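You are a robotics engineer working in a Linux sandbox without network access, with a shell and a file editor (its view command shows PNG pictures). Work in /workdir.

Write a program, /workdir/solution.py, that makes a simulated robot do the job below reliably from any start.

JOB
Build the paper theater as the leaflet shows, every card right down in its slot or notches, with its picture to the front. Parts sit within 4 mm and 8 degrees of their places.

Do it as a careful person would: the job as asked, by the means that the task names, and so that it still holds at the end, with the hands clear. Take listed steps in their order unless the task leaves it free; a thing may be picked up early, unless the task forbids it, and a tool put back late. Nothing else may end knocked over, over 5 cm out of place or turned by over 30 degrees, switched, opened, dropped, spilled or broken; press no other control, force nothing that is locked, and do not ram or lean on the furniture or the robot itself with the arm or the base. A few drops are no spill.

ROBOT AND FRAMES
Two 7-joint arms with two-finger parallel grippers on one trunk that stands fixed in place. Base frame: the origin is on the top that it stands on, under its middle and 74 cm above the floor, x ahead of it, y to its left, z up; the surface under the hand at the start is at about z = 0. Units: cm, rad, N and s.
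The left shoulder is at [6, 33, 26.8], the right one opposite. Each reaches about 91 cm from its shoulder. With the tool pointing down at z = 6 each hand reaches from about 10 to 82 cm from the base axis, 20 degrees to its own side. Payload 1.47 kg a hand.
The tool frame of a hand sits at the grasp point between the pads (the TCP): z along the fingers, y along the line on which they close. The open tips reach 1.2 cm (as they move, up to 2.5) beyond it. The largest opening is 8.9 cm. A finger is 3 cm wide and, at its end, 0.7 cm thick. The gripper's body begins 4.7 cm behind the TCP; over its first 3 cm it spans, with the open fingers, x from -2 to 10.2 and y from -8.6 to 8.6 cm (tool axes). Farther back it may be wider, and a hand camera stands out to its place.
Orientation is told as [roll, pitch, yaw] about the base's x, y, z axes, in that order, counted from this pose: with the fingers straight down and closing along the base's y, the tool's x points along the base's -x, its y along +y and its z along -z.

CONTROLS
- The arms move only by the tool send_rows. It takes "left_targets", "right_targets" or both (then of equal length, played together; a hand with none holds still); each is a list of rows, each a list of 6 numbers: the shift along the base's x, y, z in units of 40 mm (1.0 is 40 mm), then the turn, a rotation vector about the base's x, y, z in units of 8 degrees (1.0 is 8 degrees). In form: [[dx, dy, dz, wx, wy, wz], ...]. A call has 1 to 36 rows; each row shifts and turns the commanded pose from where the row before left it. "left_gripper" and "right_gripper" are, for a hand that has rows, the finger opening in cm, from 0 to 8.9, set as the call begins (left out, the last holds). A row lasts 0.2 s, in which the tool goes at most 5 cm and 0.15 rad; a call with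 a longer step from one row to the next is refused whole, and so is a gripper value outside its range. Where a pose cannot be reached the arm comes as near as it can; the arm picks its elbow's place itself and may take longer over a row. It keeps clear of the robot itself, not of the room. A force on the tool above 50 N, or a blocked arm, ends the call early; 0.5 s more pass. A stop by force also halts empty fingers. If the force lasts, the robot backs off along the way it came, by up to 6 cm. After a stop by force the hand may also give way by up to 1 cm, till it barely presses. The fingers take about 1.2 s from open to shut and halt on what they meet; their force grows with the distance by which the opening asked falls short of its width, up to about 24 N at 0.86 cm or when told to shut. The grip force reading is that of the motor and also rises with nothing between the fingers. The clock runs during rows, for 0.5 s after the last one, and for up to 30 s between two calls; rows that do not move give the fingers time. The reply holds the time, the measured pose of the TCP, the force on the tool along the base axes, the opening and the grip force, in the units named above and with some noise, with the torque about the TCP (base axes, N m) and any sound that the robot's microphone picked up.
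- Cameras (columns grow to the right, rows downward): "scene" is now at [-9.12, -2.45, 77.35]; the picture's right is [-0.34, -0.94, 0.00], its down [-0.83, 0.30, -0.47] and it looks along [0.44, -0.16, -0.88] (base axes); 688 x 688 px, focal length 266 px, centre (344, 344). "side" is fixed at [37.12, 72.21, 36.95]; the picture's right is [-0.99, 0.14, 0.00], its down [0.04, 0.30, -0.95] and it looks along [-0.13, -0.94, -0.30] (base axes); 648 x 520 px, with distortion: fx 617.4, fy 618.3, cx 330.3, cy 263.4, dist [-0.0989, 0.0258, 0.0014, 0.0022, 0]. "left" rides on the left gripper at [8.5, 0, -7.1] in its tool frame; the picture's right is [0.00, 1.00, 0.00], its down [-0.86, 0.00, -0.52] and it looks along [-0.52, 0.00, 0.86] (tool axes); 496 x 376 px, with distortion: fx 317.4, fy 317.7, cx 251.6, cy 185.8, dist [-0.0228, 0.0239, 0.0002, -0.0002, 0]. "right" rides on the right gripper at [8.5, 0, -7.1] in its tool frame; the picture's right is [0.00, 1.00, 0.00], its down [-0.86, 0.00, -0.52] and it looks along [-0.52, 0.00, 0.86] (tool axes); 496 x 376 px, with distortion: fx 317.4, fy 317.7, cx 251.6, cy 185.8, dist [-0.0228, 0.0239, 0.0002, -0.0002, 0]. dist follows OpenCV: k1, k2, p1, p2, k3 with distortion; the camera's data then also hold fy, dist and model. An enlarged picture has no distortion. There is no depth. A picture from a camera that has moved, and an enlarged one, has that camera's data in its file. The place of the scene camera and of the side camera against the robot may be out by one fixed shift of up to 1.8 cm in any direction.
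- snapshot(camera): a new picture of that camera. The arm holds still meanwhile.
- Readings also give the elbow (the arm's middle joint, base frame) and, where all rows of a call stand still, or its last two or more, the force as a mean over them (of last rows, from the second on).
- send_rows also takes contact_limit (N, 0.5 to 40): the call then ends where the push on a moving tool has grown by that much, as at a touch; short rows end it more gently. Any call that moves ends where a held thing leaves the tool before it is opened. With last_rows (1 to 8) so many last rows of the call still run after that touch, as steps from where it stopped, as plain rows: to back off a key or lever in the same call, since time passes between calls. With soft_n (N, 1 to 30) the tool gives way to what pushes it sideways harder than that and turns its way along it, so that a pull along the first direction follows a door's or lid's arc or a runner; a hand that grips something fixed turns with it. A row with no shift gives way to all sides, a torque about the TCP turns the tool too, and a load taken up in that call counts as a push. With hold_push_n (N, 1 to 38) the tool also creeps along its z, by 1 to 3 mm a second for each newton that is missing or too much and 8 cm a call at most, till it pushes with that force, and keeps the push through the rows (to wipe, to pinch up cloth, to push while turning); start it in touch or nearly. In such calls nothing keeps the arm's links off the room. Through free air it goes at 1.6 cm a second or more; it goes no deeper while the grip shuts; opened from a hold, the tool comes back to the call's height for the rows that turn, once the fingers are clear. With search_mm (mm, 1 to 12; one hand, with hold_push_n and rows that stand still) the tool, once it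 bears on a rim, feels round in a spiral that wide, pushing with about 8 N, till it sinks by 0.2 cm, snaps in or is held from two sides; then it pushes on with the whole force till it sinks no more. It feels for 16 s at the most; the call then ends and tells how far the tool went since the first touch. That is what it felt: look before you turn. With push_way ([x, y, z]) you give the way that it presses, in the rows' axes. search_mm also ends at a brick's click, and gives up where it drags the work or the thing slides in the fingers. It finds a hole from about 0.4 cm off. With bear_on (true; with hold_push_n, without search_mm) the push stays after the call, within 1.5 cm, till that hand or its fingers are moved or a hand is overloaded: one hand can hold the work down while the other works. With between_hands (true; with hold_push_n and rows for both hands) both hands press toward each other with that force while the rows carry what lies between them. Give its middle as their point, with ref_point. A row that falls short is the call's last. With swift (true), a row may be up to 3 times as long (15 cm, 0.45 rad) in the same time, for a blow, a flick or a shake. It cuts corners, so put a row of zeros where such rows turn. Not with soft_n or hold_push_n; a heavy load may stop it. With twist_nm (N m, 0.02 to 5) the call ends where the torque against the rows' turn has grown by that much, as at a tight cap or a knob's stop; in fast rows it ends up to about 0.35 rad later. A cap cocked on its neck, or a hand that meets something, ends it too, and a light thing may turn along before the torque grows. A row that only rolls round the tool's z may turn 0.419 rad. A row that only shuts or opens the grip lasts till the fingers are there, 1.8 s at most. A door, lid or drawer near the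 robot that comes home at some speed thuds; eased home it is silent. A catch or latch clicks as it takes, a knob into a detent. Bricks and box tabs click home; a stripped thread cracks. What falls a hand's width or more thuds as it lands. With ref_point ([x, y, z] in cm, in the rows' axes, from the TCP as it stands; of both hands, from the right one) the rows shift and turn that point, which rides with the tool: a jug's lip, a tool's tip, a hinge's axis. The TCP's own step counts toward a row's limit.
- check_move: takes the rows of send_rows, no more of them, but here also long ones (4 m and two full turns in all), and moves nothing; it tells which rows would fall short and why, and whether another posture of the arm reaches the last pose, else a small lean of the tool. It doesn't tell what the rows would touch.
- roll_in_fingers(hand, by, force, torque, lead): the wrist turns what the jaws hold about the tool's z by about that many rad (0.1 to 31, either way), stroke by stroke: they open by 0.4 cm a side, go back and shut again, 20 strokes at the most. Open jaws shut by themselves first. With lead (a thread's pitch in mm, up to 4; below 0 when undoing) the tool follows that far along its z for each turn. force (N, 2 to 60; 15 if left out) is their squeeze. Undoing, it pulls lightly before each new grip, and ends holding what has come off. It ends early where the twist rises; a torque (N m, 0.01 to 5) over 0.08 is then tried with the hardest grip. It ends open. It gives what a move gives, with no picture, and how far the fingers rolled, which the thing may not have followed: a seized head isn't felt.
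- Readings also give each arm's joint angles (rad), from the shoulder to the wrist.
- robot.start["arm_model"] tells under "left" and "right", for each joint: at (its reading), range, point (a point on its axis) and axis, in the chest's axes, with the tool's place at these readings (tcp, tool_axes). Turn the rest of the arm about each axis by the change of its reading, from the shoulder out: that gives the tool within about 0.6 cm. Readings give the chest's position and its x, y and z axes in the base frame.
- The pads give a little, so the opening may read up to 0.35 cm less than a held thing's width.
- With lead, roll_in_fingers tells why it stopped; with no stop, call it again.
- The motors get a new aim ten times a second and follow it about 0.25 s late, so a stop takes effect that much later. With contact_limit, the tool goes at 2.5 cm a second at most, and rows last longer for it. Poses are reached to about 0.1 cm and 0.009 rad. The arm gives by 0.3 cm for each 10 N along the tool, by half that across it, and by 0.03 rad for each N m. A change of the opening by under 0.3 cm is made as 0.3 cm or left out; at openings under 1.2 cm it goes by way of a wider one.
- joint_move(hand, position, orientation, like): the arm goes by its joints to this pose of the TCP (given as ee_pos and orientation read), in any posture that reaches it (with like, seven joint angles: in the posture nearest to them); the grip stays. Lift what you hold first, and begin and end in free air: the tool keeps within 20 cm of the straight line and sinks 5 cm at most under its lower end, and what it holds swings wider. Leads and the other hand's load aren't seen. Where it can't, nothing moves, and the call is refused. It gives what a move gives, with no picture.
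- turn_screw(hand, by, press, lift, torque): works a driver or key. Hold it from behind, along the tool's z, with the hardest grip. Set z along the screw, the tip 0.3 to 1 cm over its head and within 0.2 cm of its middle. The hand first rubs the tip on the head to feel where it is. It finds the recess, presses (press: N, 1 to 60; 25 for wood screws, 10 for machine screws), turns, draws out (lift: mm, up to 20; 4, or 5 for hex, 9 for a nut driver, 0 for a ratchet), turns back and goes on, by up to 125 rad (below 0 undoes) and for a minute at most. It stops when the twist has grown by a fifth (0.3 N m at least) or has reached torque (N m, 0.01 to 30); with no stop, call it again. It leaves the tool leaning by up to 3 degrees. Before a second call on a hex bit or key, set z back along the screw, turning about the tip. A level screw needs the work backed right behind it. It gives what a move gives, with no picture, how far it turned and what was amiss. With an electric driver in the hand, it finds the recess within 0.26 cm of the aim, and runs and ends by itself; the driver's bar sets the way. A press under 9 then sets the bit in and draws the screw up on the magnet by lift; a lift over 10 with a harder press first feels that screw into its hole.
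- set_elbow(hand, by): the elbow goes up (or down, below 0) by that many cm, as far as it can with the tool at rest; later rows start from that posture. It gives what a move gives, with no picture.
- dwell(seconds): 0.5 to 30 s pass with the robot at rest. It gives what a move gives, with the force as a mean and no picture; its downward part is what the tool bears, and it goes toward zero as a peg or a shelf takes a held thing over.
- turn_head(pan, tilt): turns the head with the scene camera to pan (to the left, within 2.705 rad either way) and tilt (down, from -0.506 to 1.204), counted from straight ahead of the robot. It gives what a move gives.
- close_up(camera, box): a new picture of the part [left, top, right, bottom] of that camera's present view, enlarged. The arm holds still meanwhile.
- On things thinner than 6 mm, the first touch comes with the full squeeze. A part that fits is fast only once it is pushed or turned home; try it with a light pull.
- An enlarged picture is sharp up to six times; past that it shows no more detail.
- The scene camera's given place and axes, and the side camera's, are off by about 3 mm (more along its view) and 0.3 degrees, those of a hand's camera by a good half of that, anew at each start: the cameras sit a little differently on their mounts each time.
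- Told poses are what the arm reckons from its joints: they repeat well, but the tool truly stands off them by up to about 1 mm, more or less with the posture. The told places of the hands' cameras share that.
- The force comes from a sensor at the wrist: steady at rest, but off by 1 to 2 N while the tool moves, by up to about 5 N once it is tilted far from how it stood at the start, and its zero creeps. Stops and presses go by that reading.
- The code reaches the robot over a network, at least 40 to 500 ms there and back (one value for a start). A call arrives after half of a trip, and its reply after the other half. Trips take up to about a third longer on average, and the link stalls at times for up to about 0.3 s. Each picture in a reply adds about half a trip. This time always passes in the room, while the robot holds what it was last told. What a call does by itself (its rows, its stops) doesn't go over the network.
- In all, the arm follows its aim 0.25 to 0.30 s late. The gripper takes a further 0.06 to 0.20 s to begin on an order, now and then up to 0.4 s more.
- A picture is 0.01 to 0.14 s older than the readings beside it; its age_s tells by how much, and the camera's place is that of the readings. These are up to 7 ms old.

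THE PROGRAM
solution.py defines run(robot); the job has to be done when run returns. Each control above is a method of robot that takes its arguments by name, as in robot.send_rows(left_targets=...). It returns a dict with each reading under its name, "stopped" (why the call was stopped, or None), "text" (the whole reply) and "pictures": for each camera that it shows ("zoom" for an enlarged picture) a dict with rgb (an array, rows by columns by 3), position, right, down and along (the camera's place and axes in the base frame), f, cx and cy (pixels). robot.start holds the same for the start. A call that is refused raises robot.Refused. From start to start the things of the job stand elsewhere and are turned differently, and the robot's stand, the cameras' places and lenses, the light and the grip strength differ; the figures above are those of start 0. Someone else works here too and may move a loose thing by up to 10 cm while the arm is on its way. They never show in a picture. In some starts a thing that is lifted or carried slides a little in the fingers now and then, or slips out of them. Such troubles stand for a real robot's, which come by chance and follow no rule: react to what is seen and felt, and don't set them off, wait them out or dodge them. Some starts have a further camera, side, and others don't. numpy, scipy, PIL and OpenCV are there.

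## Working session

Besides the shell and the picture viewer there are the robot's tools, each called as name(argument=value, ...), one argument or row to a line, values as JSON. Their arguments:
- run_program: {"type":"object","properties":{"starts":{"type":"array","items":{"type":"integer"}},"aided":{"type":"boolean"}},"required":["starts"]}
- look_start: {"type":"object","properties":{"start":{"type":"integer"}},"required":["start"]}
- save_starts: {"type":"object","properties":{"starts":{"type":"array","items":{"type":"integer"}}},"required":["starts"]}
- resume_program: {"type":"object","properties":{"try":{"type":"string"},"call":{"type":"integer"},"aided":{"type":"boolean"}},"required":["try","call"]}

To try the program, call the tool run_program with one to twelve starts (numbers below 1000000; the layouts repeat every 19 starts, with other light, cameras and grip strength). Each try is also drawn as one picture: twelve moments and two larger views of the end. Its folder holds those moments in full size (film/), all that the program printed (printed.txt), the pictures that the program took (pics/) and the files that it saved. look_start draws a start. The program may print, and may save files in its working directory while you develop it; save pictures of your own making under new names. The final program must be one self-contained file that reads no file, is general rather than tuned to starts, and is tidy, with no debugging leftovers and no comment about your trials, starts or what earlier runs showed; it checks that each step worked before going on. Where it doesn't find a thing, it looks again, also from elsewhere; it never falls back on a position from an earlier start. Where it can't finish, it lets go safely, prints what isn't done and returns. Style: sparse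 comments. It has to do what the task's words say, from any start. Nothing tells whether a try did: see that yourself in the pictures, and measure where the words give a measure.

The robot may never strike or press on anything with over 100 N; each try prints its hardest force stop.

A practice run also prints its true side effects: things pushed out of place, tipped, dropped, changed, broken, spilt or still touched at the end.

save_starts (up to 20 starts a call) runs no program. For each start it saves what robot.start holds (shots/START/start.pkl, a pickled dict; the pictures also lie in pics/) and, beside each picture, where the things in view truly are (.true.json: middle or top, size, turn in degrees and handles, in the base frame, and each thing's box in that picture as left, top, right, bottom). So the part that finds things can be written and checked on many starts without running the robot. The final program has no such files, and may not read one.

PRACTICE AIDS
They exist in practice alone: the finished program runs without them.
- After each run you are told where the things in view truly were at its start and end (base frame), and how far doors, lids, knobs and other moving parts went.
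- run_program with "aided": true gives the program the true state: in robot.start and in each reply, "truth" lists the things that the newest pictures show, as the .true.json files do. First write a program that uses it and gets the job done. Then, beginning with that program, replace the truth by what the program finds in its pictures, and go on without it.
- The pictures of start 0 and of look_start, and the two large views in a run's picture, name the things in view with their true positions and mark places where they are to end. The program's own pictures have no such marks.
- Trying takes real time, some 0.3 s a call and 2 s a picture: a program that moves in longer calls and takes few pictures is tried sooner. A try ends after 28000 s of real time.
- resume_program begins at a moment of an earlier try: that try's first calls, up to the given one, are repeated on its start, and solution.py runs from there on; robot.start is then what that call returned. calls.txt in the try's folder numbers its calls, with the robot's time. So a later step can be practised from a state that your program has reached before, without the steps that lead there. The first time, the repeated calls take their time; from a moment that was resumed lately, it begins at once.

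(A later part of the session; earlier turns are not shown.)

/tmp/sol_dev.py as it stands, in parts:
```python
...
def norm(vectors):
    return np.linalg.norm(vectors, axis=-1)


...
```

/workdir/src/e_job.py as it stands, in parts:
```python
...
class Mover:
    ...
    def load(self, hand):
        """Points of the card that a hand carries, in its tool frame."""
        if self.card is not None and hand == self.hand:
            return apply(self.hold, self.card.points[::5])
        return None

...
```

run_program(
  starts=[79,80,81,82,83,84,85,86,87,88,89,90],
  aided=false,
)

```text
start 79: the program ran to its end; ended at 1439 s after 567 calls; force stops 0; side effects: none; picture: runs/046_start79/film.png
truly, at the start (base frame, cm): theater base middle [30.8, 5.9, 1.1], turned 95.0 degrees; night sky card middle [40.0, -25.0, 7.5], turned -96.0 degrees; hill card middle [29.3, 30.1, 4.3], turned -108.0 degrees; pine tree card middle [32.0, -29.3, 5.2], turned -96.0 degrees; cottage card middle [21.2, 28.5, 4.4], turned -108.0 degrees; hedgehog card middle [33.1, -19.9, 3.2], turned -96.0 degrees; toadstool card middle [23.9, 37.1, 3.6], turned -108.0 degrees; fence card middle [25.4, -23.4, 2.4], turned -96.0 degrees; stage arch middle [32.9, 28.9, 7.5], turned -108.0 degrees; notched rail middle [19.0, 33.4, 2.2], turned -108.0 degrees; notched rail middle [29.0, -23.8, 2.2], turned -96.0 degrees; moon hanger middle [36.1, -24.6, 4.0], turned -96.0 degrees; cloud hanger middle [25.8, 31.2, 3.3], turned -108.0 degrees; leaflet middle [53.7, 12.1, 13.3], turned -93.0 degrees; mini mister middle [38.3, 48.5, 4.1], turned -90.0 degrees; black dauber middle [45.3, 48.5, 3.9], turned -105.0 degrees
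truly, at the end (base frame, cm): theater base middle [30.9, 5.8, 1.1], turned 95.0 degrees; night sky card middle [24.9, 5.2, 7.7], turned 95.0 degrees; hill card middle [27.3, 5.5, 4.5], turned 95.0 degrees; pine tree card middle [30.1, 1.1, 5.4], turned 95.0 degrees; cottage card middle [29.4, 9.0, 4.6], turned 95.0 degrees; hedgehog card middle [32.2, 4.6, 3.4], turned 95.0 degrees; toadstool card middle [31.6, 11.4, 3.8], turned 95.0 degrees; fence card middle [34.5, 6.1, 2.6], turned 95.0 degrees; stage arch middle [36.9, 6.3, 7.7], turned 95.0 degrees; notched rail middle [31.6, -2.2, 14.2], turned -175.0 degrees; notched rail middle [30.2, 13.7, 14.2], turned 5.0 degrees; moon hanger middle [28.5, 5.6, 12.8], turned 95.0 degrees; cloud hanger middle [33.3, 6.0, 13.5], turned 95.0 degrees; heart page middle [13.8, -70.3, 1.5], turned -88.0 degrees; dauber cap middle [24.3, 55.5, 1.0], turned 90.0 degrees; flower page middle [22.8, -70.3, 1.5], turned -92.0 degrees

start 80: the program ran to its end; ended at 1241 s after 500 calls; force stops 0; side effects: none; picture: runs/046_start80/film.png
truly, at the start (base frame, cm): theater base middle [14.4, 0.3, 1.1], turned 89.0 degrees; night sky card middle [33.5, -24.6, 7.5], turned -79.0 degrees; hill card middle [31.1, 26.7, 4.3], turned -104.0 degrees; pine tree card middle [27.1, -31.1, 5.2], turned -79.0 degrees; cottage card middle [23.1, 24.6, 4.4], turned -104.0 degrees; hedgehog card middle [25.3, -21.7, 3.2], turned -79.0 degrees; toadstool card middle [25.4, 33.3, 3.6], turned -104.0 degrees; fence card middle [19.1, -27.3, 2.4], turned -79.0 degrees; stage arch middle [34.8, 25.7, 7.5], turned -104.0 degrees; notched rail middle [20.6, 29.3, 2.2], turned -104.0 degrees; notched rail middle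 [22.6, -26.6, 2.2], turned -79.0 degrees; moon hanger middle [29.7, -25.3, 4.0], turned -79.0 degrees; cloud hanger middle [27.6, 27.5, 3.3], turned -104.0 degrees; leaflet middle [53.6, 6.9, 13.3], turned -93.0 degrees; black dauber middle [35.3, 48.5, 3.9], turned -105.0 degrees; mini mister middle [28.3, 48.5, 4.1], turned -90.0 degrees
truly, at the end (base frame, cm): theater base middle [14.5, 0.3, 1.1], turned 89.0 degrees; night sky card middle [8.5, 0.4, 7.7], turned 89.0 degrees; hill card middle [10.9, 0.4, 4.5], turned 89.0 degrees; pine tree card middle [13.3, -4.3, 5.3], turned 89.0 degrees; cottage card middle [13.4, 3.7, 4.6], turned 89.0 degrees; hedgehog card middle [15.7, -1.0, 3.4], turned 89.0 degrees; toadstool card middle [15.8, 5.9, 3.8], turned 89.0 degrees; fence card middle [18.1, 0.2, 2.6], turned 90.0 degrees; stage arch middle [20.5, 0.3, 7.7], turned 89.0 degrees; notched rail middle [14.4, -7.6, 14.2], turned 179.0 degrees; notched rail middle [14.6, 8.4, 14.2], turned 179.0 degrees; moon hanger middle [12.1, 0.4, 12.8], turned 89.0 degrees; cloud hanger middle [16.9, 0.3, 13.5], turned 89.0 degrees; spray top middle [21.3, 62.5, 1.7], turned 90.0 degrees; dauber cap middle [14.3, 62.5, 1.0], turned 90.0 degrees; spritz bottle middle [28.3, 55.5, 4.0], turned -90.0 degrees

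start 81: the program ran to its end; ended at 1159 s after 472 calls; force stops 0; side effects: none; picture: runs/046_start81/film.png
truly, at the start (base frame, cm): theater base middle [37.6, -0.9, 1.1], turned 150.0 degrees; night sky card middle [35.6, -30.6, 7.5], turned -103.0 degrees; hill card middle [36.1, 27.6, 4.3], turned -88.0 degrees; pine tree card middle [27.1, -34.0, 5.2], turned -103.0 degrees; cottage card middle [29.0, 23.3, 4.4], turned -88.0 degrees; hedgehog card middle [29.3, -24.7, 3.2], turned -103.0 degrees; toadstool card middle [28.7, 32.3, 3.6], turned -88.0 degrees; fence card middle [21.3, -27.3, 2.4], turned -103.0 degrees; stage arch middle [39.9, 27.7, 7.5], turned -88.0 degrees; notched rail middle [25.3, 27.2, 2.2], turned -88.0 degrees; notched rail middle [24.8, -28.1, 2.2], turned -103.0 degrees; moon hanger middle [31.8, -29.8, 4.0], turned -103.0 degrees; cloud hanger middle [32.5, 27.5, 3.3], turned -88.0 degrees; card holder middle [32.5, 27.5, 0.9], turned -88.0 degrees; mini mister middle [38.3, 43.5, 4.1], turned -90.0 degrees; black dauber middle [45.3, 43.5, 3.9], turned -105.0 degrees
truly, at the end (base frame, cm): theater base middle [37.3, -0.8, 1.1], turned 150.0 degrees; night sky card middle [34.3, -6.0, 7.7], turned 150.0 degrees; hill card middle [35.6, -4.0, 4.5], turned 150.0 degrees; pine tree card middle [40.7, -4.1, 5.3], turned 150.0 degrees; cottage card middle [33.8, -0.2, 4.6], turned 150.0 degrees; hedgehog card middle [39.1, -0.4, 3.4], turned 150.0 degrees; toadstool card middle [33.1, 3.0, 3.8], turned 150.0 degrees; fence card middle [39.1, 2.3, 2.6], turned 150.0 degrees; stage arch middle [40.3, 4.4, 7.7], turned 150.0 degrees; notched rail middle [44.3, -4.8, 14.2], turned -120.0 degrees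; notched rail middle [30.4, 3.2, 14.2], turned 60.0 degrees; moon hanger middle [36.1, -2.9, 12.8], turned 150.0 degrees; cloud hanger middle [38.6, 1.2, 13.5], turned 150.0 degrees; dauber cap middle [24.3, 50.5, 1.0], turned 90.0 degrees; heart page middle [13.8, -75.3, 1.5], turned -88.0 degrees

start 82: the program ran to its end; ended at 935 s after 369 calls; force stops 0; side effects: none; picture: runs/046_start82/film.png
truly, at the start (base frame, cm): theater base middle [27.4, -11.0, 1.1], turned -1.0 degrees; night sky card middle [37.3, -32.5, 7.5], turned -90.0 degrees; hill card middle [38.4, 13.4, 4.3], turned -93.0 degrees; pine tree card middle [29.9, -37.7, 5.2], turned -90.0 degrees; cottage card middle [31.0, 9.8, 4.4], turned -93.0 degrees; hedgehog card middle [29.8, -28.2, 3.2], turned -90.0 degrees; toadstool card middle [31.5, 18.8, 3.6], turned -93.0 degrees; fence card middle [22.7, -32.5, 2.4], turned -90.0 degrees; stage arch middle [42.3, 13.2, 7.5], turned -93.0 degrees; notched rail middle [27.6, 14.0, 2.2], turned -93.0 degrees; notched rail middle [26.3, -32.5, 2.2], turned -90.0 degrees; moon hanger middle [33.5, -32.5, 4.0], turned -90.0 degrees; cloud hanger middle [34.8, 13.6, 3.3], turned -93.0 degrees; card holder middle [34.8, 13.6, 0.9], turned -93.0 degrees; leaflet middle [61.9, 2.4, 13.3], turned -81.0 degrees; black dauber middle [45.3, 38.5, 3.9], turned -105.0 degrees
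truly, at the end (base frame, cm): theater base middle [27.4, -11.1, 1.1], turned -1.0 degrees; night sky card middle [27.6, -5.1, 7.7], turned -1.0 degrees; hill card middle [27.4, -7.5, 4.5], turned -1.0 degrees; pine tree card middle [22.9, -9.8, 5.4], turned -1.0 degrees; cottage card middle [30.8, -10.0, 4.6], turned -1.0 degrees; hedgehog card middle [26.0, -12.3, 3.4], turned -1.0 degrees; toadstool card middle [33.0, -12.4, 3.8], turned -1.0 degrees; fence card middle [27.4, -14.7, 2.6], turned -1.0 degrees; stage arch middle [27.3, -17.1, 7.7], turned -1.0 degrees; notched rail middle [19.5, -10.9, 14.2], turned -91.0 degrees; notched rail middle [35.5, -11.3, 14.2], turned -92.0 degrees; moon hanger middle [27.6, -8.7, 12.8], turned -2.0 degrees; cloud hanger middle [27.4, -13.5, 13.5], turned -2.0 degrees; dauber cap middle [24.3, 52.5, 1.0], turned 90.0 degrees

start 83: the program ran to its end; ended at 923 s after 388 calls; force stops 0; side effects: none; picture: runs/046_start83/film.png
truly, at the start (base frame, cm): theater base middle [37.5, 4.9, 1.1], turned 109.0 degrees; night sky card middle [31.7, -21.2, 7.5], turned -68.0 degrees; hill card middle [41.7, 30.9, 4.3], turned -90.0 degrees; pine tree card middle [26.7, -28.8, 5.2], turned -68.0 degrees; cottage card middle [34.5, 26.9, 4.4], turned -90.0 degrees; hedgehog card middle [23.2, -20.0, 3.2], turned -68.0 degrees; toadstool card middle [34.5, 35.9, 3.6], turned -90.0 degrees; fence card middle [18.1, -26.7, 2.4], turned -68.0 degrees; stage arch middle [45.6, 30.9, 7.5], turned -90.0 degrees; notched rail middle [30.9, 30.9, 2.2], turned -90.0 degrees; notched rail middle [21.5, -25.3, 2.2], turned -68.0 degrees; moon hanger middle [28.1, -22.6, 4.0], turned -68.0 degrees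; cloud hanger middle [38.1, 30.9, 3.3], turned -90.0 degrees; leaflet middle [60.1, -5.6, 13.3], turned -92.0 degrees; card holder middle [38.1, 30.9, 0.9], turned -90.0 degrees; mini mister middle [38.3, 48.5, 4.1], turned -90.0 degrees
truly, at the end (base frame, cm): theater base middle [37.7, 4.9, 1.1], turned 108.0 degrees; night sky card middle [32.0, 3.0, 7.7], turned 108.0 degrees; hill card middle [34.2, 3.8, 4.5], turned 108.0 degrees; pine tree card middle [38.0, 0.2, 5.4], turned 109.0 degrees; cottage card middle [35.5, 7.8, 4.6], turned 108.0 degrees; hedgehog card middle [39.3, 4.0, 3.4], turned 108.0 degrees; toadstool card middle [37.1, 10.6, 3.8], turned 109.0 degrees; fence card middle [41.1, 6.0, 2.6], turned 109.0 degrees; stage arch middle [43.4, 6.8, 7.7], turned 108.0 degrees; notched rail middle [40.3, -2.7, 14.2], turned -162.0 degrees; notched rail middle [35.2, 12.5, 14.2], turned 18.0 degrees; moon hanger middle [35.4, 4.1, 12.8], turned 108.0 degrees; cloud hanger middle [40.0, 5.6, 13.5], turned 109.0 degrees; heart page middle [13.8, -70.3, 1.5], turned -88.0 degrees; flower page middle [22.8, -70.3, 1.5], turned -92.0 degrees; page rest middle [13.8, -70.3, 0.6], turned -90.0 degrees

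start 84: the program ran to its end; ended at 1004 s after 439 calls; force stops 0; side effects: none; picture: runs/046_start84/film.png
truly, at the start (base frame, cm): theater base middle [23.9, -5.4, 1.1], turned 24.0 degrees; night sky card middle [45.3, -32.2, 7.5], turned -66.0 degrees; hill card middle [26.8, 20.4, 4.3], turned -106.0 degrees; pine tree card middle [40.5, -40.0, 5.2], turned -66.0 degrees; cottage card middle [18.8, 18.5, 4.4], turned -106.0 degrees; hedgehog card middle [36.7, -31.3, 3.2], turned -66.0 degrees; toadstool card middle [21.3, 27.2, 3.6], turned -106.0 degrees; fence card middle [31.9, -38.2, 2.4], turned -66.0 degrees; stage arch middle [30.5, 19.3, 7.5], turned -106.0 degrees; notched rail middle [16.4, 23.3, 2.2], turned -106.0 degrees; notched rail middle [35.2, -36.7, 2.2], turned -66.0 degrees; moon hanger middle [41.7, -33.8, 4.0], turned -66.0 degrees; cloud hanger middle [23.4, 21.4, 3.3], turned -106.0 degrees; mini mister middle [38.3, 38.5, 4.1], turned -90.0 degrees; black dauber middle [45.3, 38.5, 3.9], turned -105.0 degrees; stamp scrubber middle [31.3, 38.5, 3.1], turned -60.0 degrees
truly, at the end (base frame, cm): theater base middle [23.8, -5.5, 1.1], turned 24.0 degrees; night sky card middle [21.4, 0.0, 7.7], turned 24.0 degrees; hill card middle [22.3, -2.2, 4.5], turned 24.0 degrees; pine tree card middle [19.1, -6.2, 5.3], turned 24.0 degrees; cottage card middle [26.4, -3.0, 4.6], turned 24.0 degrees; hedgehog card middle [23.1, -7.1, 3.4], turned 24.0 degrees; toadstool card middle [29.4, -4.3, 3.8], turned 24.0 degrees; fence card middle [25.2, -8.8, 2.6], turned 24.0 degrees; stage arch middle [26.3, -10.9, 7.7], turned 24.0 degrees; notched rail middle [16.5, -8.7, 14.2], turned 114.0 degrees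; notched rail middle [31.2, -2.2, 14.2], turned -66.0 degrees; moon hanger middle [22.9, -3.2, 12.8], turned 24.0 degrees; cloud hanger middle [24.8, -7.6, 13.5], turned 24.0 degrees; dauber cap middle [24.3, 52.5, 1.0], turned 90.0 degrees

start 85: the program ran to its end; ended at 857 s after 385 calls; force stops 0; side effects: none; picture: runs/046_start85/film.png
truly, at the start (base frame, cm): theater base middle [37.6, 1.7, 1.1], turned 149.0 degrees; night sky card middle [37.1, -29.9, 7.5], turned -122.0 degrees; hill card middle [33.3, 31.7, 4.3], turned -94.0 degrees; pine tree card middle [28.1, -30.4, 5.2], turned -122.0 degrees; cottage card middle [25.8, 28.2, 4.4], turned -94.0 degrees; hedgehog card middle [33.1, -22.3, 3.2], turned -122.0 degrees; toadstool card middle [26.4, 37.2, 3.6], turned -94.0 degrees; fence card middle [24.7, -22.2, 2.4], turned -122.0 degrees; stage arch middle [37.1, 31.4, 7.5], turned -94.0 degrees; notched rail middle [22.5, 32.5, 2.2], turned -94.0 degrees; notched rail middle [27.7, -24.1, 2.2], turned -122.0 degrees; moon hanger middle [33.9, -27.9, 4.0], turned -122.0 degrees; cloud hanger middle [29.7, 32.0, 3.3], turned -94.0 degrees; black dauber middle [45.3, 48.5, 3.9], turned -105.0 degrees; mini mister middle [38.3, 48.5, 4.1], turned -90.0 degrees; pink dauber middle [45.3, 55.5, 3.9], turned -65.0 degrees
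truly, at the end (base frame, cm): theater base middle [37.6, 1.7, 1.1], turned 149.0 degrees; night sky card middle [34.5, -3.4, 7.7], turned 149.0 degrees; hill card middle [35.7, -1.3, 4.5], turned 149.0 degrees; pine tree card middle [40.9, -1.6, 5.3], turned 149.0 degrees; cottage card middle [34.0, 2.5, 4.6], turned 149.0 degrees; hedgehog card middle [39.3, 2.1, 3.4], turned 149.0 degrees; toadstool card middle [33.4, 5.6, 3.8], turned 149.0 degrees; fence card middle [39.4, 4.8, 2.6], turned 149.0 degrees; stage arch middle [40.7, 6.9, 7.7], turned 149.0 degrees; notched rail middle [44.5, -2.4, 14.2], turned 59.0 degrees; notched rail middle [30.8, 5.9, 14.2], turned 59.0 degrees; moon hanger middle [36.4, -0.3, 12.8], turned 149.0 degrees; cloud hanger middle [38.8, 3.8, 13.5], turned 149.0 degrees; heart page middle [13.8, -70.3, 1.5], turned -88.0 degrees; dauber cap middle [24.3, 55.5, 1.0], turned 90.0 degrees; flower page middle [22.8, -70.3, 1.5], turned -92.0 degrees

start 86: the program ran to its end; ended at 992 s after 453 calls; force stops 0; side effects: none; picture: runs/046_start86/film.png
truly, at the start (base frame, cm): theater base middle [38.5, -0.2, 1.1], turned -10.0 degrees; night sky card middle [45.6, -25.0, 7.5], turned -91.0 degrees; hill card middle [34.9, 30.7, 4.3], turned -71.0 degrees; pine tree card middle [38.0, -30.1, 5.2], turned -91.0 degrees; cottage card middle [29.4, 24.5, 4.4], turned -71.0 degrees; hedgehog card middle [38.2, -20.5, 3.2], turned -91.0 degrees; toadstool card middle [26.5, 33.1, 3.6], turned -71.0 degrees; fence card middle [31.0, -24.7, 2.4], turned -91.0 degrees; stage arch middle [38.6, 31.9, 7.5], turned -71.0 degrees; notched rail middle [24.7, 27.1, 2.2], turned -71.0 degrees; notched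 rail middle [34.6, -24.8, 2.2], turned -91.0 degrees; moon hanger middle [41.7, -25.0, 4.0], turned -91.0 degrees; cloud hanger middle [31.5, 29.5, 3.3], turned -71.0 degrees; black dauber middle [45.3, 48.5, 3.9], turned -105.0 degrees; mini mister middle [38.3, 48.5, 4.1], turned -90.0 degrees; pink dauber middle [45.3, 55.5, 3.9], turned -65.0 degrees
truly, at the end (base frame, cm): theater base middle [38.5, -0.3, 1.1], turned -10.0 degrees; night sky card middle [39.6, 5.6, 7.7], turned -10.0 degrees; hill card middle [39.1, 3.3, 4.5], turned -10.0 degrees; pine tree card middle [34.2, 1.7, 5.4], turned -10.0 degrees; cottage card middle [42.1, 0.3, 4.6], turned -10.0 degrees; hedgehog card middle [37.1, -1.2, 3.4], turned -10.0 degrees; toadstool card middle [43.8, -2.4, 3.8], turned -10.0 degrees; fence card middle [37.9, -3.8, 2.6], turned -10.0 degrees; stage arch middle [37.5, -6.2, 7.7], turned -10.0 degrees; notched rail middle [30.7, 1.1, 14.2], turned -100.0 degrees; notched rail middle [46.5, -1.6, 14.2], turned 80.0 degrees; moon hanger middle [39.0, 2.1, 12.8], turned -10.0 degrees; cloud hanger middle [38.2, -2.7, 13.5], turned -10.0 degrees; heart page middle [13.8, -70.3, 1.5], turned -88.0 degrees; flower page middle [22.8, -70.3, 1.5], turned -92.0 degrees; page rest middle [13.8, -70.3, 0.6], turned -90.0 degrees

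start 87: the program ran to its end; ended at 839 s after 399 calls; force stops 0; side effects: none; picture: runs/046_start87/film.png
truly, at the start (base frame, cm): theater base middle [36.0, -1.4, 1.1], turned -96.0 degrees; night sky card middle [47.0, -31.3, 7.5], turned -98.0 degrees; hill card middle [44.5, 25.1, 4.3], turned -74.0 degrees; pine tree card middle [38.9, -35.4, 5.2], turned -98.0 degrees; cottage card middle [38.7, 19.3, 4.4], turned -74.0 degrees; hedgehog card middle [40.2, -26.0, 3.2], turned -98.0 degrees; toadstool card middle [36.2, 27.9, 3.6], turned -74.0 degrees; fence card middle [32.4, -29.3, 2.4], turned -98.0 degrees; stage arch middle [48.2, 26.2, 7.5], turned -74.0 degrees; notched rail middle [34.1, 22.1, 2.2], turned -74.0 degrees; notched rail middle [36.0, -29.8, 2.2], turned -98.0 degrees; moon hanger middle [43.1, -30.8, 4.0], turned -98.0 degrees; cloud hanger middle [41.1, 24.1, 3.3], turned -74.0 degrees; card holder middle [41.1, 24.1, 0.9], turned -74.0 degrees; mini mister middle [38.3, 43.5, 4.1], turned -90.0 degrees; black dauber middle [45.3, 43.5, 3.9], turned -105.0 degrees
truly, at the end (base frame, cm): theater base middle [36.0, -1.4, 1.1], turned -96.0 degrees; night sky card middle [42.0, -1.9, 7.7], turned -96.0 degrees; hill card middle [39.6, -1.7, 4.5], turned -96.0 degrees; pine tree card middle [37.7, 3.1, 5.3], turned -96.0 degrees; cottage card middle [36.9, -4.9, 4.6], turned -96.0 degrees; hedgehog card middle [34.9, 0.0, 3.4], turned -95.0 degrees; toadstool card middle [34.3, -6.8, 3.8], turned -96.0 degrees; fence card middle [32.4, -1.1, 2.6], turned -96.0 degrees; stage arch middle [30.1, -0.7, 7.7], turned -96.0 degrees; notched rail middle [36.8, 6.6, 14.2], turned 174.0 degrees;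 notched rail middle [35.3, -9.3, 14.2], turned -6.0 degrees; moon hanger middle [38.4, -1.6, 12.8], turned -96.0 degrees; cloud hanger middle [33.7, -1.1, 13.5], turned -96.0 degrees; heart page middle [13.8, -75.3, 1.5], turned -88.0 degrees

start 88: the program ran to its end; ended at 1013 s after 381 calls; force stops 0; side effects: none; picture: runs/046_start88/film.png
truly, at the start (base frame, cm): theater base middle [30.8, 1.1, 1.1], turned -162.0 degrees; night sky card middle [39.0, -31.3, 7.5], turned -91.0 degrees; hill card middle [33.2, 26.2, 4.3], turned -93.0 degrees; pine tree card middle [31.4, -36.3, 5.2], turned -91.0 degrees; cottage card middle [25.8, 22.6, 4.4], turned -93.0 degrees; hedgehog card middle [31.6, -26.8, 3.2], turned -91.0 degrees; toadstool card middle [26.3, 31.6, 3.6], turned -93.0 degrees; fence card middle [24.3, -31.0, 2.4], turned -91.0 degrees; stage arch middle [37.1, 26.0, 7.5], turned -93.0 degrees; notched rail middle [22.4, 26.8, 2.2], turned -93.0 degrees; notched rail middle [27.9, -31.1, 2.2], turned -91.0 degrees; moon hanger middle [35.1, -31.2, 4.0], turned -91.0 degrees; cloud hanger middle [29.6, 26.4, 3.3], turned -93.0 degrees; black dauber middle [40.3, 43.5, 3.9], turned -105.0 degrees; pink dauber middle [40.3, 50.5, 3.9], turned -65.0 degrees; mini mister middle [33.3, 43.5, 4.1], turned -90.0 degrees
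truly, at the end (base frame, cm): theater base middle [30.8, 1.0, 1.1], turned -162.0 degrees; night sky card middle [32.7, -4.7, 7.7], turned -162.0 degrees; hill card middle [31.9, -2.4, 4.5], turned -162.0 degrees; pine tree card middle [35.6, 1.3, 5.3], turned -162.0 degrees; cottage card middle [28.0, -1.2, 4.6], turned -162.0 degrees; hedgehog card middle [31.8, 2.6, 3.4], turned -162.0 degrees; toadstool card middle [25.1, 0.4, 3.8], turned -162.0 degrees; fence card middle [29.8, 4.5, 2.6], turned -162.0 degrees; stage arch middle [29.0, 6.7, 7.7], turned -162.0 degrees; notched rail middle [38.5, 3.5, 14.2], turned -72.0 degrees; notched rail middle [23.2, -1.4, 14.2], turned -72.0 degrees; moon hanger middle [31.6, -1.2, 12.8], turned -162.0 degrees; cloud hanger middle [30.1, 3.3, 13.5], turned -162.0 degrees; flower page middle [17.8, -75.3, 1.5], turned -92.0 degrees; heart page middle [8.8, -75.3, 1.5], turned -88.0 degrees

start 89: the program ran to its end; ended at 962 s after 437 calls; force stops 0; side effects: none; picture: runs/046_start89/film.png
truly, at the start (base frame, cm): theater base middle [21.0, 13.2, 1.1], turned -39.0 degrees; night sky card middle [28.7, -14.5, 7.5], turned -95.0 degrees; hill card middle [41.5, 40.0, 4.3], turned -105.0 degrees; pine tree card middle [20.9, -19.1, 5.2], turned -95.0 degrees; cottage card middle [33.6, 38.0, 4.4], turned -105.0 degrees; hedgehog card middle [21.7, -9.6, 3.2], turned -95.0 degrees; toadstool card middle [35.8, 46.7, 3.6], turned -105.0 degrees; fence card middle [14.1, -13.3, 2.4], turned -95.0 degrees; stage arch middle [45.3, 39.1, 7.5], turned -105.0 degrees; notched rail middle [31.1, 42.8, 2.2], turned -105.0 degrees; notched rail middle [17.7, -13.6, 2.2], turned -95.0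 degrees; moon hanger middle [24.9, -14.2, 4.0], turned -95.0 degrees; cloud hanger middle [38.0, 40.9, 3.3], turned -105.0 degrees; leaflet middle [63.3, 2.5, 13.3], turned -90.0 degrees; mini mister middle [38.3, 58.5, 4.1], turned -90.0 degrees; stamp scrubber middle [31.3, 58.5, 3.1], turned -60.0 degrees
truly, at the end (base frame, cm): theater base middle [21.2, 13.1, 1.1], turned -38.0 degrees; night sky card middle [24.9, 17.9, 7.7], turned -38.0 degrees; hill card middle [23.4, 16.0, 4.5], turned -38.0 degrees; pine tree card middle [18.3, 16.9, 5.3], turned -39.0 degrees; cottage card middle [24.6, 12.0, 4.6], turned -38.0 degrees; hedgehog card middle [19.4, 13.1, 3.4], turned -38.0 degrees; toadstool card middle [24.9, 8.8, 3.8], turned -38.0 degrees; fence card middle [19.0, 10.3, 2.6], turned -38.0 degrees; stage arch middle [17.5, 8.5, 7.7], turned -38.0 degrees; notched rail middle [14.9, 18.2, 14.2], turned -128.0 degrees; notched rail middle [27.5, 8.2, 14.2], turned 52.0 degrees; moon hanger middle [22.7, 15.0, 12.8], turned -38.0 degrees; cloud hanger middle [19.7, 11.3, 13.5], turned -39.0 degrees; heart page middle [13.8, -60.3, 1.5], turned -88.0 degrees; flower page middle [22.8, -60.3, 1.5], turned -92.0 degrees; page rest middle [13.8, -60.3, 0.6], turned -90.0 degrees

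start 90: the program ran to its end; ended at 933 s after 429 calls; force stops 0; side effects: none; picture: runs/046_start90/film.png
truly, at the start (base frame, cm): theater base middle [32.3, 0.4, 1.1], turned 166.0 degrees; night sky card middle [40.5, -28.1, 7.5], turned -104.0 degrees; hill card middle [38.0, 28.2, 4.3], turned -85.0 degrees; pine tree card middle [32.1, -31.5, 5.2], turned -104.0 degrees; cottage card middle [31.2, 23.5, 4.4], turned -85.0 degrees; hedgehog card middle [34.3, -22.2, 3.2], turned -104.0 degrees; toadstool card middle [30.3, 32.5, 3.6], turned -85.0 degrees; fence card middle [26.3, -24.7, 2.4], turned -104.0 degrees; stage arch middle [41.8, 28.5, 7.5], turned -85.0 degrees; notched rail middle [27.2, 27.2, 2.2], turned -85.0 degrees; notched rail middle [29.8, -25.6, 2.2], turned -104.0 degrees; moon hanger middle [36.8, -27.3, 4.0], turned -104.0 degrees; cloud hanger middle [34.4, 27.8, 3.3], turned -85.0 degrees; leaflet middle [59.4, 5.9, 13.3], turned -89.0 degrees; card holder middle [34.4, 27.8, 0.9], turned -85.0 degrees; mini mister middle [38.3, 48.5, 4.1], turned -90.0 degrees
truly, at the end (base frame, cm): theater base middle [33.0, 0.3, 1.1], turned 165.0 degrees; night sky card middle [31.5, -5.5, 7.7], turned 165.0 degrees; hill card middle [32.0, -3.2, 4.5], turned 165.0 degrees; pine tree card middle [37.1, -2.1, 5.3], turned 165.0 degrees; cottage card middle [29.4, 0.0, 4.6], turned 165.0 degrees; hedgehog card middle [34.6, 1.1, 3.4], turned 165.0 degrees; toadstool card middle [27.9, 2.9, 3.8], turned 165.0 degrees; fence card middle [34.0, 3.7, 2.6], turned 165.0 degrees; stage arch middle [34.6, 6.1, 7.7], turned 165.0 degrees; notched rail middle [40.8, -1.8, 14.2], turned -105.0 degrees; notched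 rail middle [25.3, 2.4, 14.2], turned -105.0 degrees; moon hanger middle [32.4, -2.1, 12.8], turned 165.0 degrees; cloud hanger middle [33.6, 2.6, 13.5], turned 165.0 degrees; heart page middle [13.8, -70.3, 1.5], turned -88.0 degrees; flower page middle [22.8, -70.3, 1.5], turned -92.0 degrees; page rest middle [13.8, -70.3, 0.6], turned -90.0 degrees
```

```bash
cd /workdir && cat > dev/chk46.py <<'E'
import numpy as np
R={79:"30.9 5.8 1.1 95;24.9 5.2 7.7 95;27.3 5.5 4.5 95;30.1 1.1 5.4 95;29.4 9.0 4.6 95;32.2 4.6 3.4 95;31.6 11.4 3.8 95;34.5 6.1 2.6 95;36.9 6.3 7.7 95;31.6 -2.2 14.2 -175;30.2 13.7 14.2 5;28.5 5.6 12.8 95;33.3 6.0 13.5 95",
80:"14.5 0.3 1.1 89;8.5 0.4 7.7 89;10.9 0.4 4.5 89;13.3 -4.3 5.3 89;13.4 3.7 4.6 89;15.7 -1.0 3.4 89;15.8 5.9 3.8 89;18.1 0.2 2.6 90;20.5 0.3 7.7 89;14.4 -7.6 14.2 179;14.6 8.4 14.2 179;12.1 0.4 12.8 89;16.9 0.3 13.5 89",
81:"37.3 -0.8 1.1 150;34.3 -6.0 7.7 150;35.6 -4.0 4.5 150;40.7 -4.1 5.3 150;33.8 -0.2 4.6 150;39.1 -0.4 3.4 150;33.1 3.0 3.8 150;39.1 2.3 2.6 150;40.3 4.4 7.7 150;44.3 -4.8 14.2 -120;30.4 3.2 14.2 60;36.1 -2.9 12.8 150;38.6 1.2 13.5 150",
82:"27.4 -11.1 1.1 -1;27.6 -5.1 7.7 -1;27.4 -7.5 4.5 -1;22.9 -9.8 5.4 -1;30.8 -10.0 4.6 -1;26.0 -12.3 3.4 -1;33.0 -12.4 3.8 -1;27.4 -14.7 2.6 -1;27.3 -17.1 7.7 -1;19.5 -10.9 14.2 -91;35.5 -11.3 14.2 -92;27.6 -8.7 12.8 -2;27.4 -13.5 13.5 -2",
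83:"37.7 4.9 1.1 108;32.0 3.0 7.7 108;34.2 3.8 4.5 108;38.0 0.2 5.4 109;35.5 7.8 4.6 108;39.3 4.0 3.4 108;37.1 10.6 3.8 109;41.1 6.0 2.6 109;43.4 6.8 7.7 108;40.3 -2.7 14.2 -162;35.2 12.5 14.2 18;35.4 4.1 12.8 108;40.0 5.6 13.5 109",
84:"23.8 -5.5 1.1 24;21.4 0.0 7.7 24;22.3 -2.2 4.5 24;19.1 -6.2 5.3 24;26.4 -3.0 4.6 24;23.1 -7.1 3.4 24;29.4 -4.3 3.8 24;25.2 -8.8 2.6 24;26.3 -10.9 7.7 24;16.5 -8.7 14.2 114;31.2 -2.2 14.2 -66;22.9 -3.2 12.8 24;24.8 -7.6 13.5 24",
85:"37.6 1.7 1.1 149;34.5 -3.4 7.7 149;35.7 -1.3 4.5 149;40.9 -1.6 5.3 149;34.0 2.5 4.6 149;39.3 2.1 3.4 149;33.4 5.6 3.8 149;39.4 4.8 2.6 149;40.7 6.9 7.7 149;44.5 -2.4 14.2 59;30.8 5.9 14.2 59;36.4 -0.3 12.8 149;38.8 3.8 13.5 149",
86:"38.5 -0.3 1.1 -10;39.6 5.6 7.7 -10;39.1 3.3 4.5 -10;34.2 1.7 5.4 -10;42.1 0.3 4.6 -10;37.1 -1.2 3.4 -10;43.8 -2.4 3.8 -10;37.9 -3.8 2.6 -10;37.5 -6.2 7.7 -10;30.7 1.1 14.2 -100;46.5 -1.6 14.2 80;39.0 2.1 12.8 -10;38.2 -2.7 13.5 -10",
87:"36.0 -1.4 1.1 -96;42.0 -1.9 7.7 -96;39.6 -1.7 4.5 -96;37.7 3.1 5.3 -96;36.9 -4.9 4.6 -96;34.9 0.0 3.4 -95;34.3 -6.8 3.8 -96;32.4 -1.1 2.6 -96;30.1 -0.7 7.7 -96;36.8 6.6 14.2 174;35.3 -9.3 14.2 -6;38.4 -1.6 12.8 -96;33.7 -1.1 13.5 -96",
88:"30.8 1.0 1.1 -162;32.7 -4.7 7.7 -162;31.9 -2.4 4.5 -162;35.6 1.3 5.3 -162;28.0 -1.2 4.6 -162;31.8 2.6 3.4 -162;25.1 0.4 3.8 -162;29.8 4.5 2.6 -162;29.0 6.7 7.7 -162;38.5 3.5 14.2 -72;23.2 -1.4 14.2 -72;31.6 -1.2 12.8 -162;30.1 3.3 13.5 -162",
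89:"21.2 13.1 1.1 -38;24.9 17.9 7.7 -38;23.4 16.0 4.5 -38;18.3 16.9 5.3 -39;24.6 12.0 4.6 -38;19.4 13.1 3.4 -38;24.9 8.8 3.8 -38;19.0 10.3 2.6 -38;17.5 8.5 7.7 -38;14.9 18.2 14.2 -128;27.5 8.2 14.2 52;22.7 15.0 12.8 -38;19.7 11.3 13.5 -39",
90:"33.0 0.3 1.1 165;31.5 -5.5 7.7 165;32.0 -3.2 4.5 165;37.1 -2.1 5.3 165;29.4 0.0 4.6 165;34.6 1.1 3.4 165;27.9 2.9 3.8 165;34.0 3.7 2.6 165;34.6 6.1 7.7 165;40.8 -1.8 14.2 -105;25.3 2.4 14.2 -105;32.4 -2.1 12.8 165;33.6 2.6 13.5 165"}
W=np.array([(0,6,7.7),(0,3.6,4.45),(-4.6,1.2,5.35),(3.4,1.2,4.55),(-1.2,-1.2,3.4),(5.6,-1.2,3.84),(0,-3.6,2.55),(0,-6,7.7),(-8,0,14.2),(8,0,14.2),(0,2.4,12.8),(0,-2.4,13.45)])
for k,s in R.items():
    a=np.array([x.split() for x in s.split(';')],float); y=np.radians(a[0,3]); M=np.array([[np.cos(y),-np.sin(y),0],[np.sin(y),np.cos(y),0],[0,0,1]])
    e=np.linalg.norm((a[1:,:3]-(*a[0,:2],0))@M-W,axis=1); t=(a[1:,3]-a[0,3]+180)%360-180; t[8:10]=t[8:10]%180-90
    print(k,'max err %.1f mm (card %d), max turn %.0f'%(10*e.max(),e.argmax(),abs(t).max()))
E
python3 dev/chk46.py; for d in runs/046_*; do echo "$d: $(cat $d/printed.txt | head -3 | cut -c1-200) | $(grep -ci 'left the tool\|thud\|refus' $d/calls.txt) pics $(ls $d/pics | wc -l)"; done; sed -n 100,112p runs/046_start79/calls.txt | cut -c1-220
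```

```text
79 max err 1.1 mm (card 4), max turn 0
80 max err 1.1 mm (card 9), max turn 1
81 max err 1.7 mm (card 4), max turn 0
82 max err 1.8 mm (card 4), max turn 1
83 max err 1.6 mm (card 4), max turn 1
84 max err 1.3 mm (card 10), max turn 0
85 max err 1.1 mm (card 3), max turn 0
86 max err 1.5 mm (card 9), max turn 0
87 max err 1.5 mm (card 9), max turn 1
88 max err 2.5 mm (card 4), max turn 0
89 max err 2.4 mm (card 4), max turn 1
90 max err 1.4 mm (card 4), max turn 0
runs/046_start79:  | 0 pics 254
runs/046_start80:  | 0 pics 236
runs/046_start81:  | 0 pics 220
runs/046_start82:  | 0 pics 184
runs/046_start83:  | 0 pics 186
runs/046_start84:  | 0 pics 214
runs/046_start85:  | 0 pics 186
runs/046_start86:  | 0 pics 222
runs/046_start87:  | 0 pics 200
runs/046_start88:  | 0 pics 186
runs/046_start89:  | 0 pics 200
runs/046_start90:  | 0 pics 194
100 251.3 s send_rows
101 256.3 s send_rows
102 257.9 s send_rows
103 259.4 s send_rows
104 261.4 s send_rows
105 263.7 s joint_move
106 265.9 s joint_move
107 268.9 s joint_move
108 269.1 s snapshot
109 276.8 s send_rows
110 277.0 s snapshot
111 279.3 s send_rows
112 281.2 s send_rows
```

View /workdir/runs/046_start79/film.png

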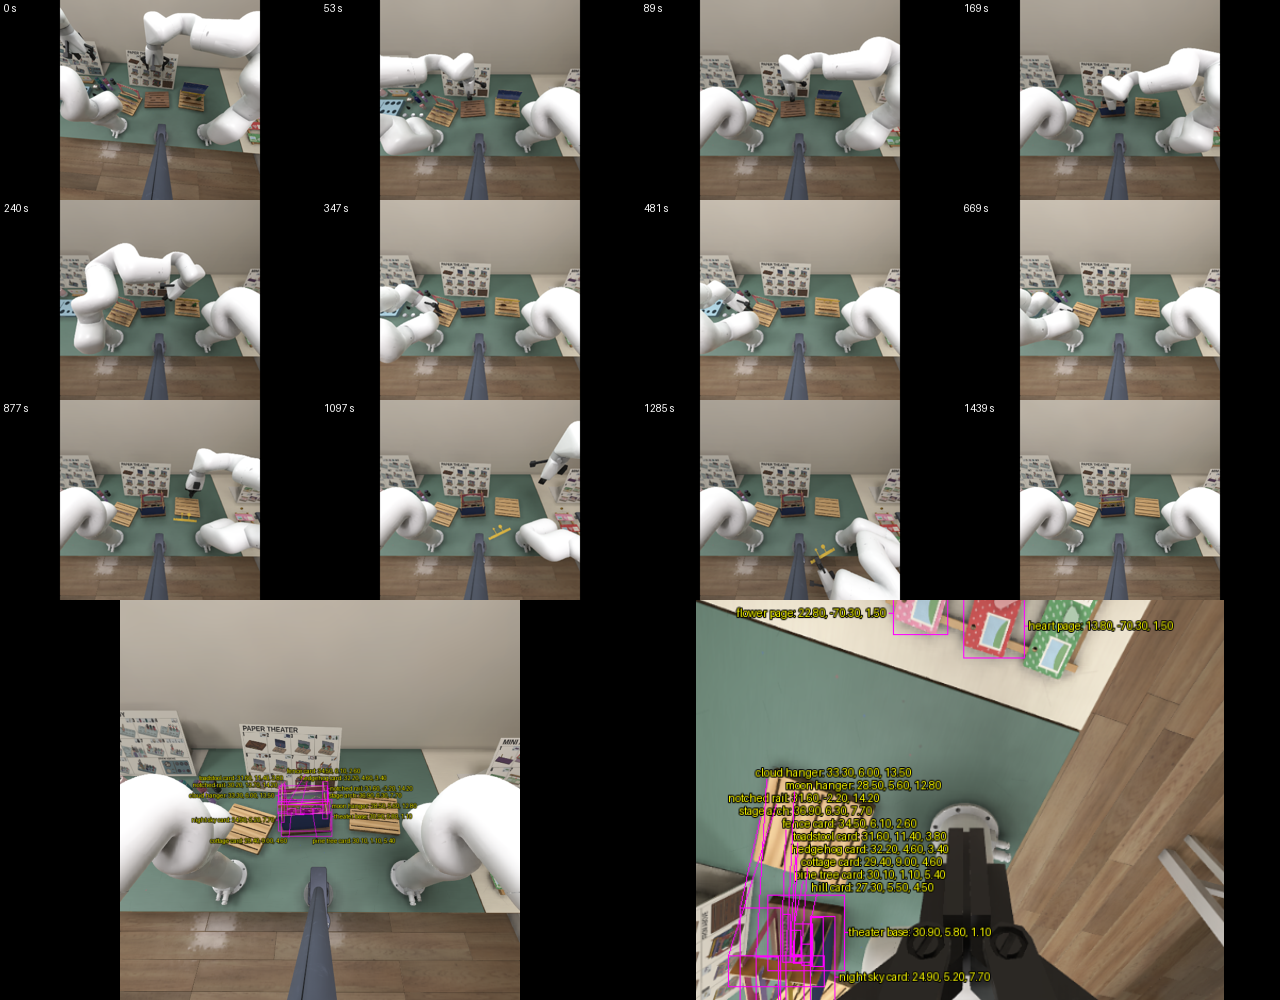

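```bash
cd /workdir && python3 - <<'E'
import glob,json,os,numpy as np
for d in sorted(glob.glob('runs/046_*')):
    seq=''
    for f in sorted(glob.glob(d+'/pics/*.json')):
        b=os.path.basename(f)
        if b.startswith('000'): continue
        j=json.load(open(f))
        if 'zoom' in b:
            import cv2; w=cv2.imread(f[:-4]+'png').shape[1]; r=j['f']/w
            seq+=' W%s '%b[:3] if r<1.33 else 's'
        else: seq+=b[4].upper() if b[4] in 'lr' else '.'
    print(d[-2:],seq)
E
```

```text
79 . W007  W008 sLLLLssRRRRs W056  W057  W059 RRsRRLLsLLLRRsRRRLLsLLLRRsRRLLsLLLLsLL W279 LLLLLsLLLLsLLRRsRRRR W375 sRR W399 sRR W419 sRR W443 sRR W465 sRR W488 sR W509  W510 R W529  W530 RsRRR W573 LLLLLsLL W611 LLL
80 . W007  W008  W010 RsLLLLssRRRRs W066  W067 R W073 RRsRRLLsLLRRsRRRRsRRRRRsRRRLLsLLLRRsRRLLsLLLRRsRR W360 LLLLLsLLLLssLLLRR W446 sRRRsRR W478 LLLRRsRRLLsLL W540 LLL
81 . W007  W008  W010 sLLLLssRRRRs W057  W058  W060 RRsRRRRsRRRRRsRRRLLsLLLRRsRRLLsLLRR W265 sRR W295  W296 RsRRR W339 RRRLL W366 sLLsLL W399 RRRLLsLLRRsRRRRsRRLLsLL W510 RRR
82 . W006 sLLLLssRRRRs W051  W052  W054 RRsRRLLsLLLRRsRRRLLsLLLRRsRRLLsLLRRsRR W274 RRRLLsLLLLsLLRRsRRRRsRRLLsLL W407 RRR
83 . W007  W008 sLLLLssRRRRs W056  W057  W059 RRsRRLLsLLLRRsRRRLLsLLLRRsRRLLsLLRRsRR W286 LLLLLsLLLLsLLRRsRRRRsRRLLsLL W424 LLL
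84 . W006 sLLLLssRRRRs W052  W053  W055 RRsRRLLsLLRRsRRRRRsRRRLLsLLLRRsRRLLsLLRRsRR W306 RRRLLsLLLLsLLRRsRRRR W406 sRRRRsRR W440 RRRLLsLL W478 RRR
85 . W007  W008 sLLLLssRRRRs W055  W056  W058 RRsRRLLsLLLRRsRRRLLsLLLRRsRRLLsLLRRsRR W283 LLLLLsLLLLsLLLLsLLRRsRRLLsLL W419 LLL
86 . W007  W008  W010 RLLsLLLLssRRRRs W074  W076  W077 RRsRRLLsLLLRR W157 sRRRRsRRR W207  W208 RRRLLsLLLRRsRRLLsLLRRsRRR W339 RRRLLsLLLLsLLRRsRRRRsRRRLLsLLL W489 RRR
87 . W006  W007 sLLLLssRRRRs W054  W055  W057 RRsRRLLsLLLRRsRRRLLsLLLRRsRRLLsLLRRsRR W270 RRRLLsLLLLsLLRRsRRRRRsRRLL W400 sLLLLsLL W434 RRR
88 . W007  W008 sLLLLssRRRRs W059  W060  W062 RRsRRLLsLLRRRsRRRLLsLLLRRsRRLLsLLRRsRR W286 LLLLLsLLLLsLLRRsRRRRsRRLLsLL W421 LLL
89 . W009  W010  W012 RLLRsLLLLssRRRRs W092  W093  W095 LLsLLLLLsLLRLLsLLLLLsLLLLLsLLLLsLLLRRsRR W339 LLLLLsLLLLsLLRRsRRLLsLLLLsLL W474 LLL
90 . W007  W008 sLLLLssRRRRs W055  W056  W058 RRsRRRLLsLLRRRsRRRLLsLLLRRsRRLLsLLLLsLL W282 LLLLLsLLsLLLLsLLRRsRRRRsRRLLsLL W465 LLL
```

```bash
cd /workdir && python3 - <<'E'
import glob,os,cv2,numpy as np
rows=[]
for s,w in ((79,375),(80,446),(81,265),(81,366),(84,406),(86,157),(87,400)):
    fs=sorted(glob.glob('runs/046_start%d/pics/*.png'%s)); i=[k for k,f in enumerate(fs) if os.path.basename(f).startswith('%03d'%w)][0]
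    ims=[]
    for k in (i-1,i+1,i+2):
        im=cv2.resize(cv2.imread(fs[k]),(300,240),interpolation=cv2.INTER_AREA); cv2.putText(im,'%d %s'%(s,os.path.basename(fs[k])[:8]),(3,16),0,0.55,(0,0,255),2); ims.append(im)
    rows.append(np.hstack(ims))
    L=[l.split() for l in open('runs/046_start%d/calls.txt'%s) if l[0].isdigit()]
    pic=[k for k,l in enumerate(L) if l[3] in('snapshot','close_up')]; n0=len([f for f in fs if os.path.basename(f).startswith('000')])
    a,b=pic[i-1-n0],pic[i-n0]; print(s,' '.join('%s:%s:%s'%(l[0],l[1],l[3][:5]) for l in L[a:b+1]))
rows.append(np.zeros_like(rows[0]))
cv2.imwrite('/tmp/m.png',np.hstack([np.vstack(rows[:4]),np.vstack(rows[4:])]))
E
```

```text
79 321:758.2:snaps 322:761.2:send_ 323:763.2:send_ 324:765.0:send_ 325:767.1:send_ 326:768.6:joint 327:771.5:joint 328:771.7:close
80 388:993.7:snaps 389:996.2:send_ 390:998.2:send_ 391:1000.2:send_ 392:1002.5:send_ 393:1006.2:joint 394:1006.5:close
81 216:544.4:snaps 217:546.8:send_ 218:548.6:send_ 219:550.4:send_ 220:552.5:send_ 221:556.4:joint 222:557.9:joint 223:560.6:joint 224:563.0:joint 225:565.3:joint 226:565.5:close
81 313:804.1:snaps 314:806.0:send_ 315:807.0:send_ 316:808.6:send_ 317:809.6:send_ 318:810.8:send_ 319:813.8:joint 320:814.0:close
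84 350:819.4:snaps 351:822.5:send_ 352:824.2:send_ 353:826.0:send_ 354:827.5:send_ 355:828.8:send_ 356:832.0:joint 357:832.3:close
86 124:289.1:snaps 125:291.2:send_ 126:292.9:send_ 127:294.5:send_ 128:295.8:send_ 129:298.6:joint 130:298.7:close
87 348:741.2:snaps 349:744.1:send_ 350:745.9:send_ 351:747.5:send_ 352:749.2:send_ 353:752.4:joint 354:752.5:close
```

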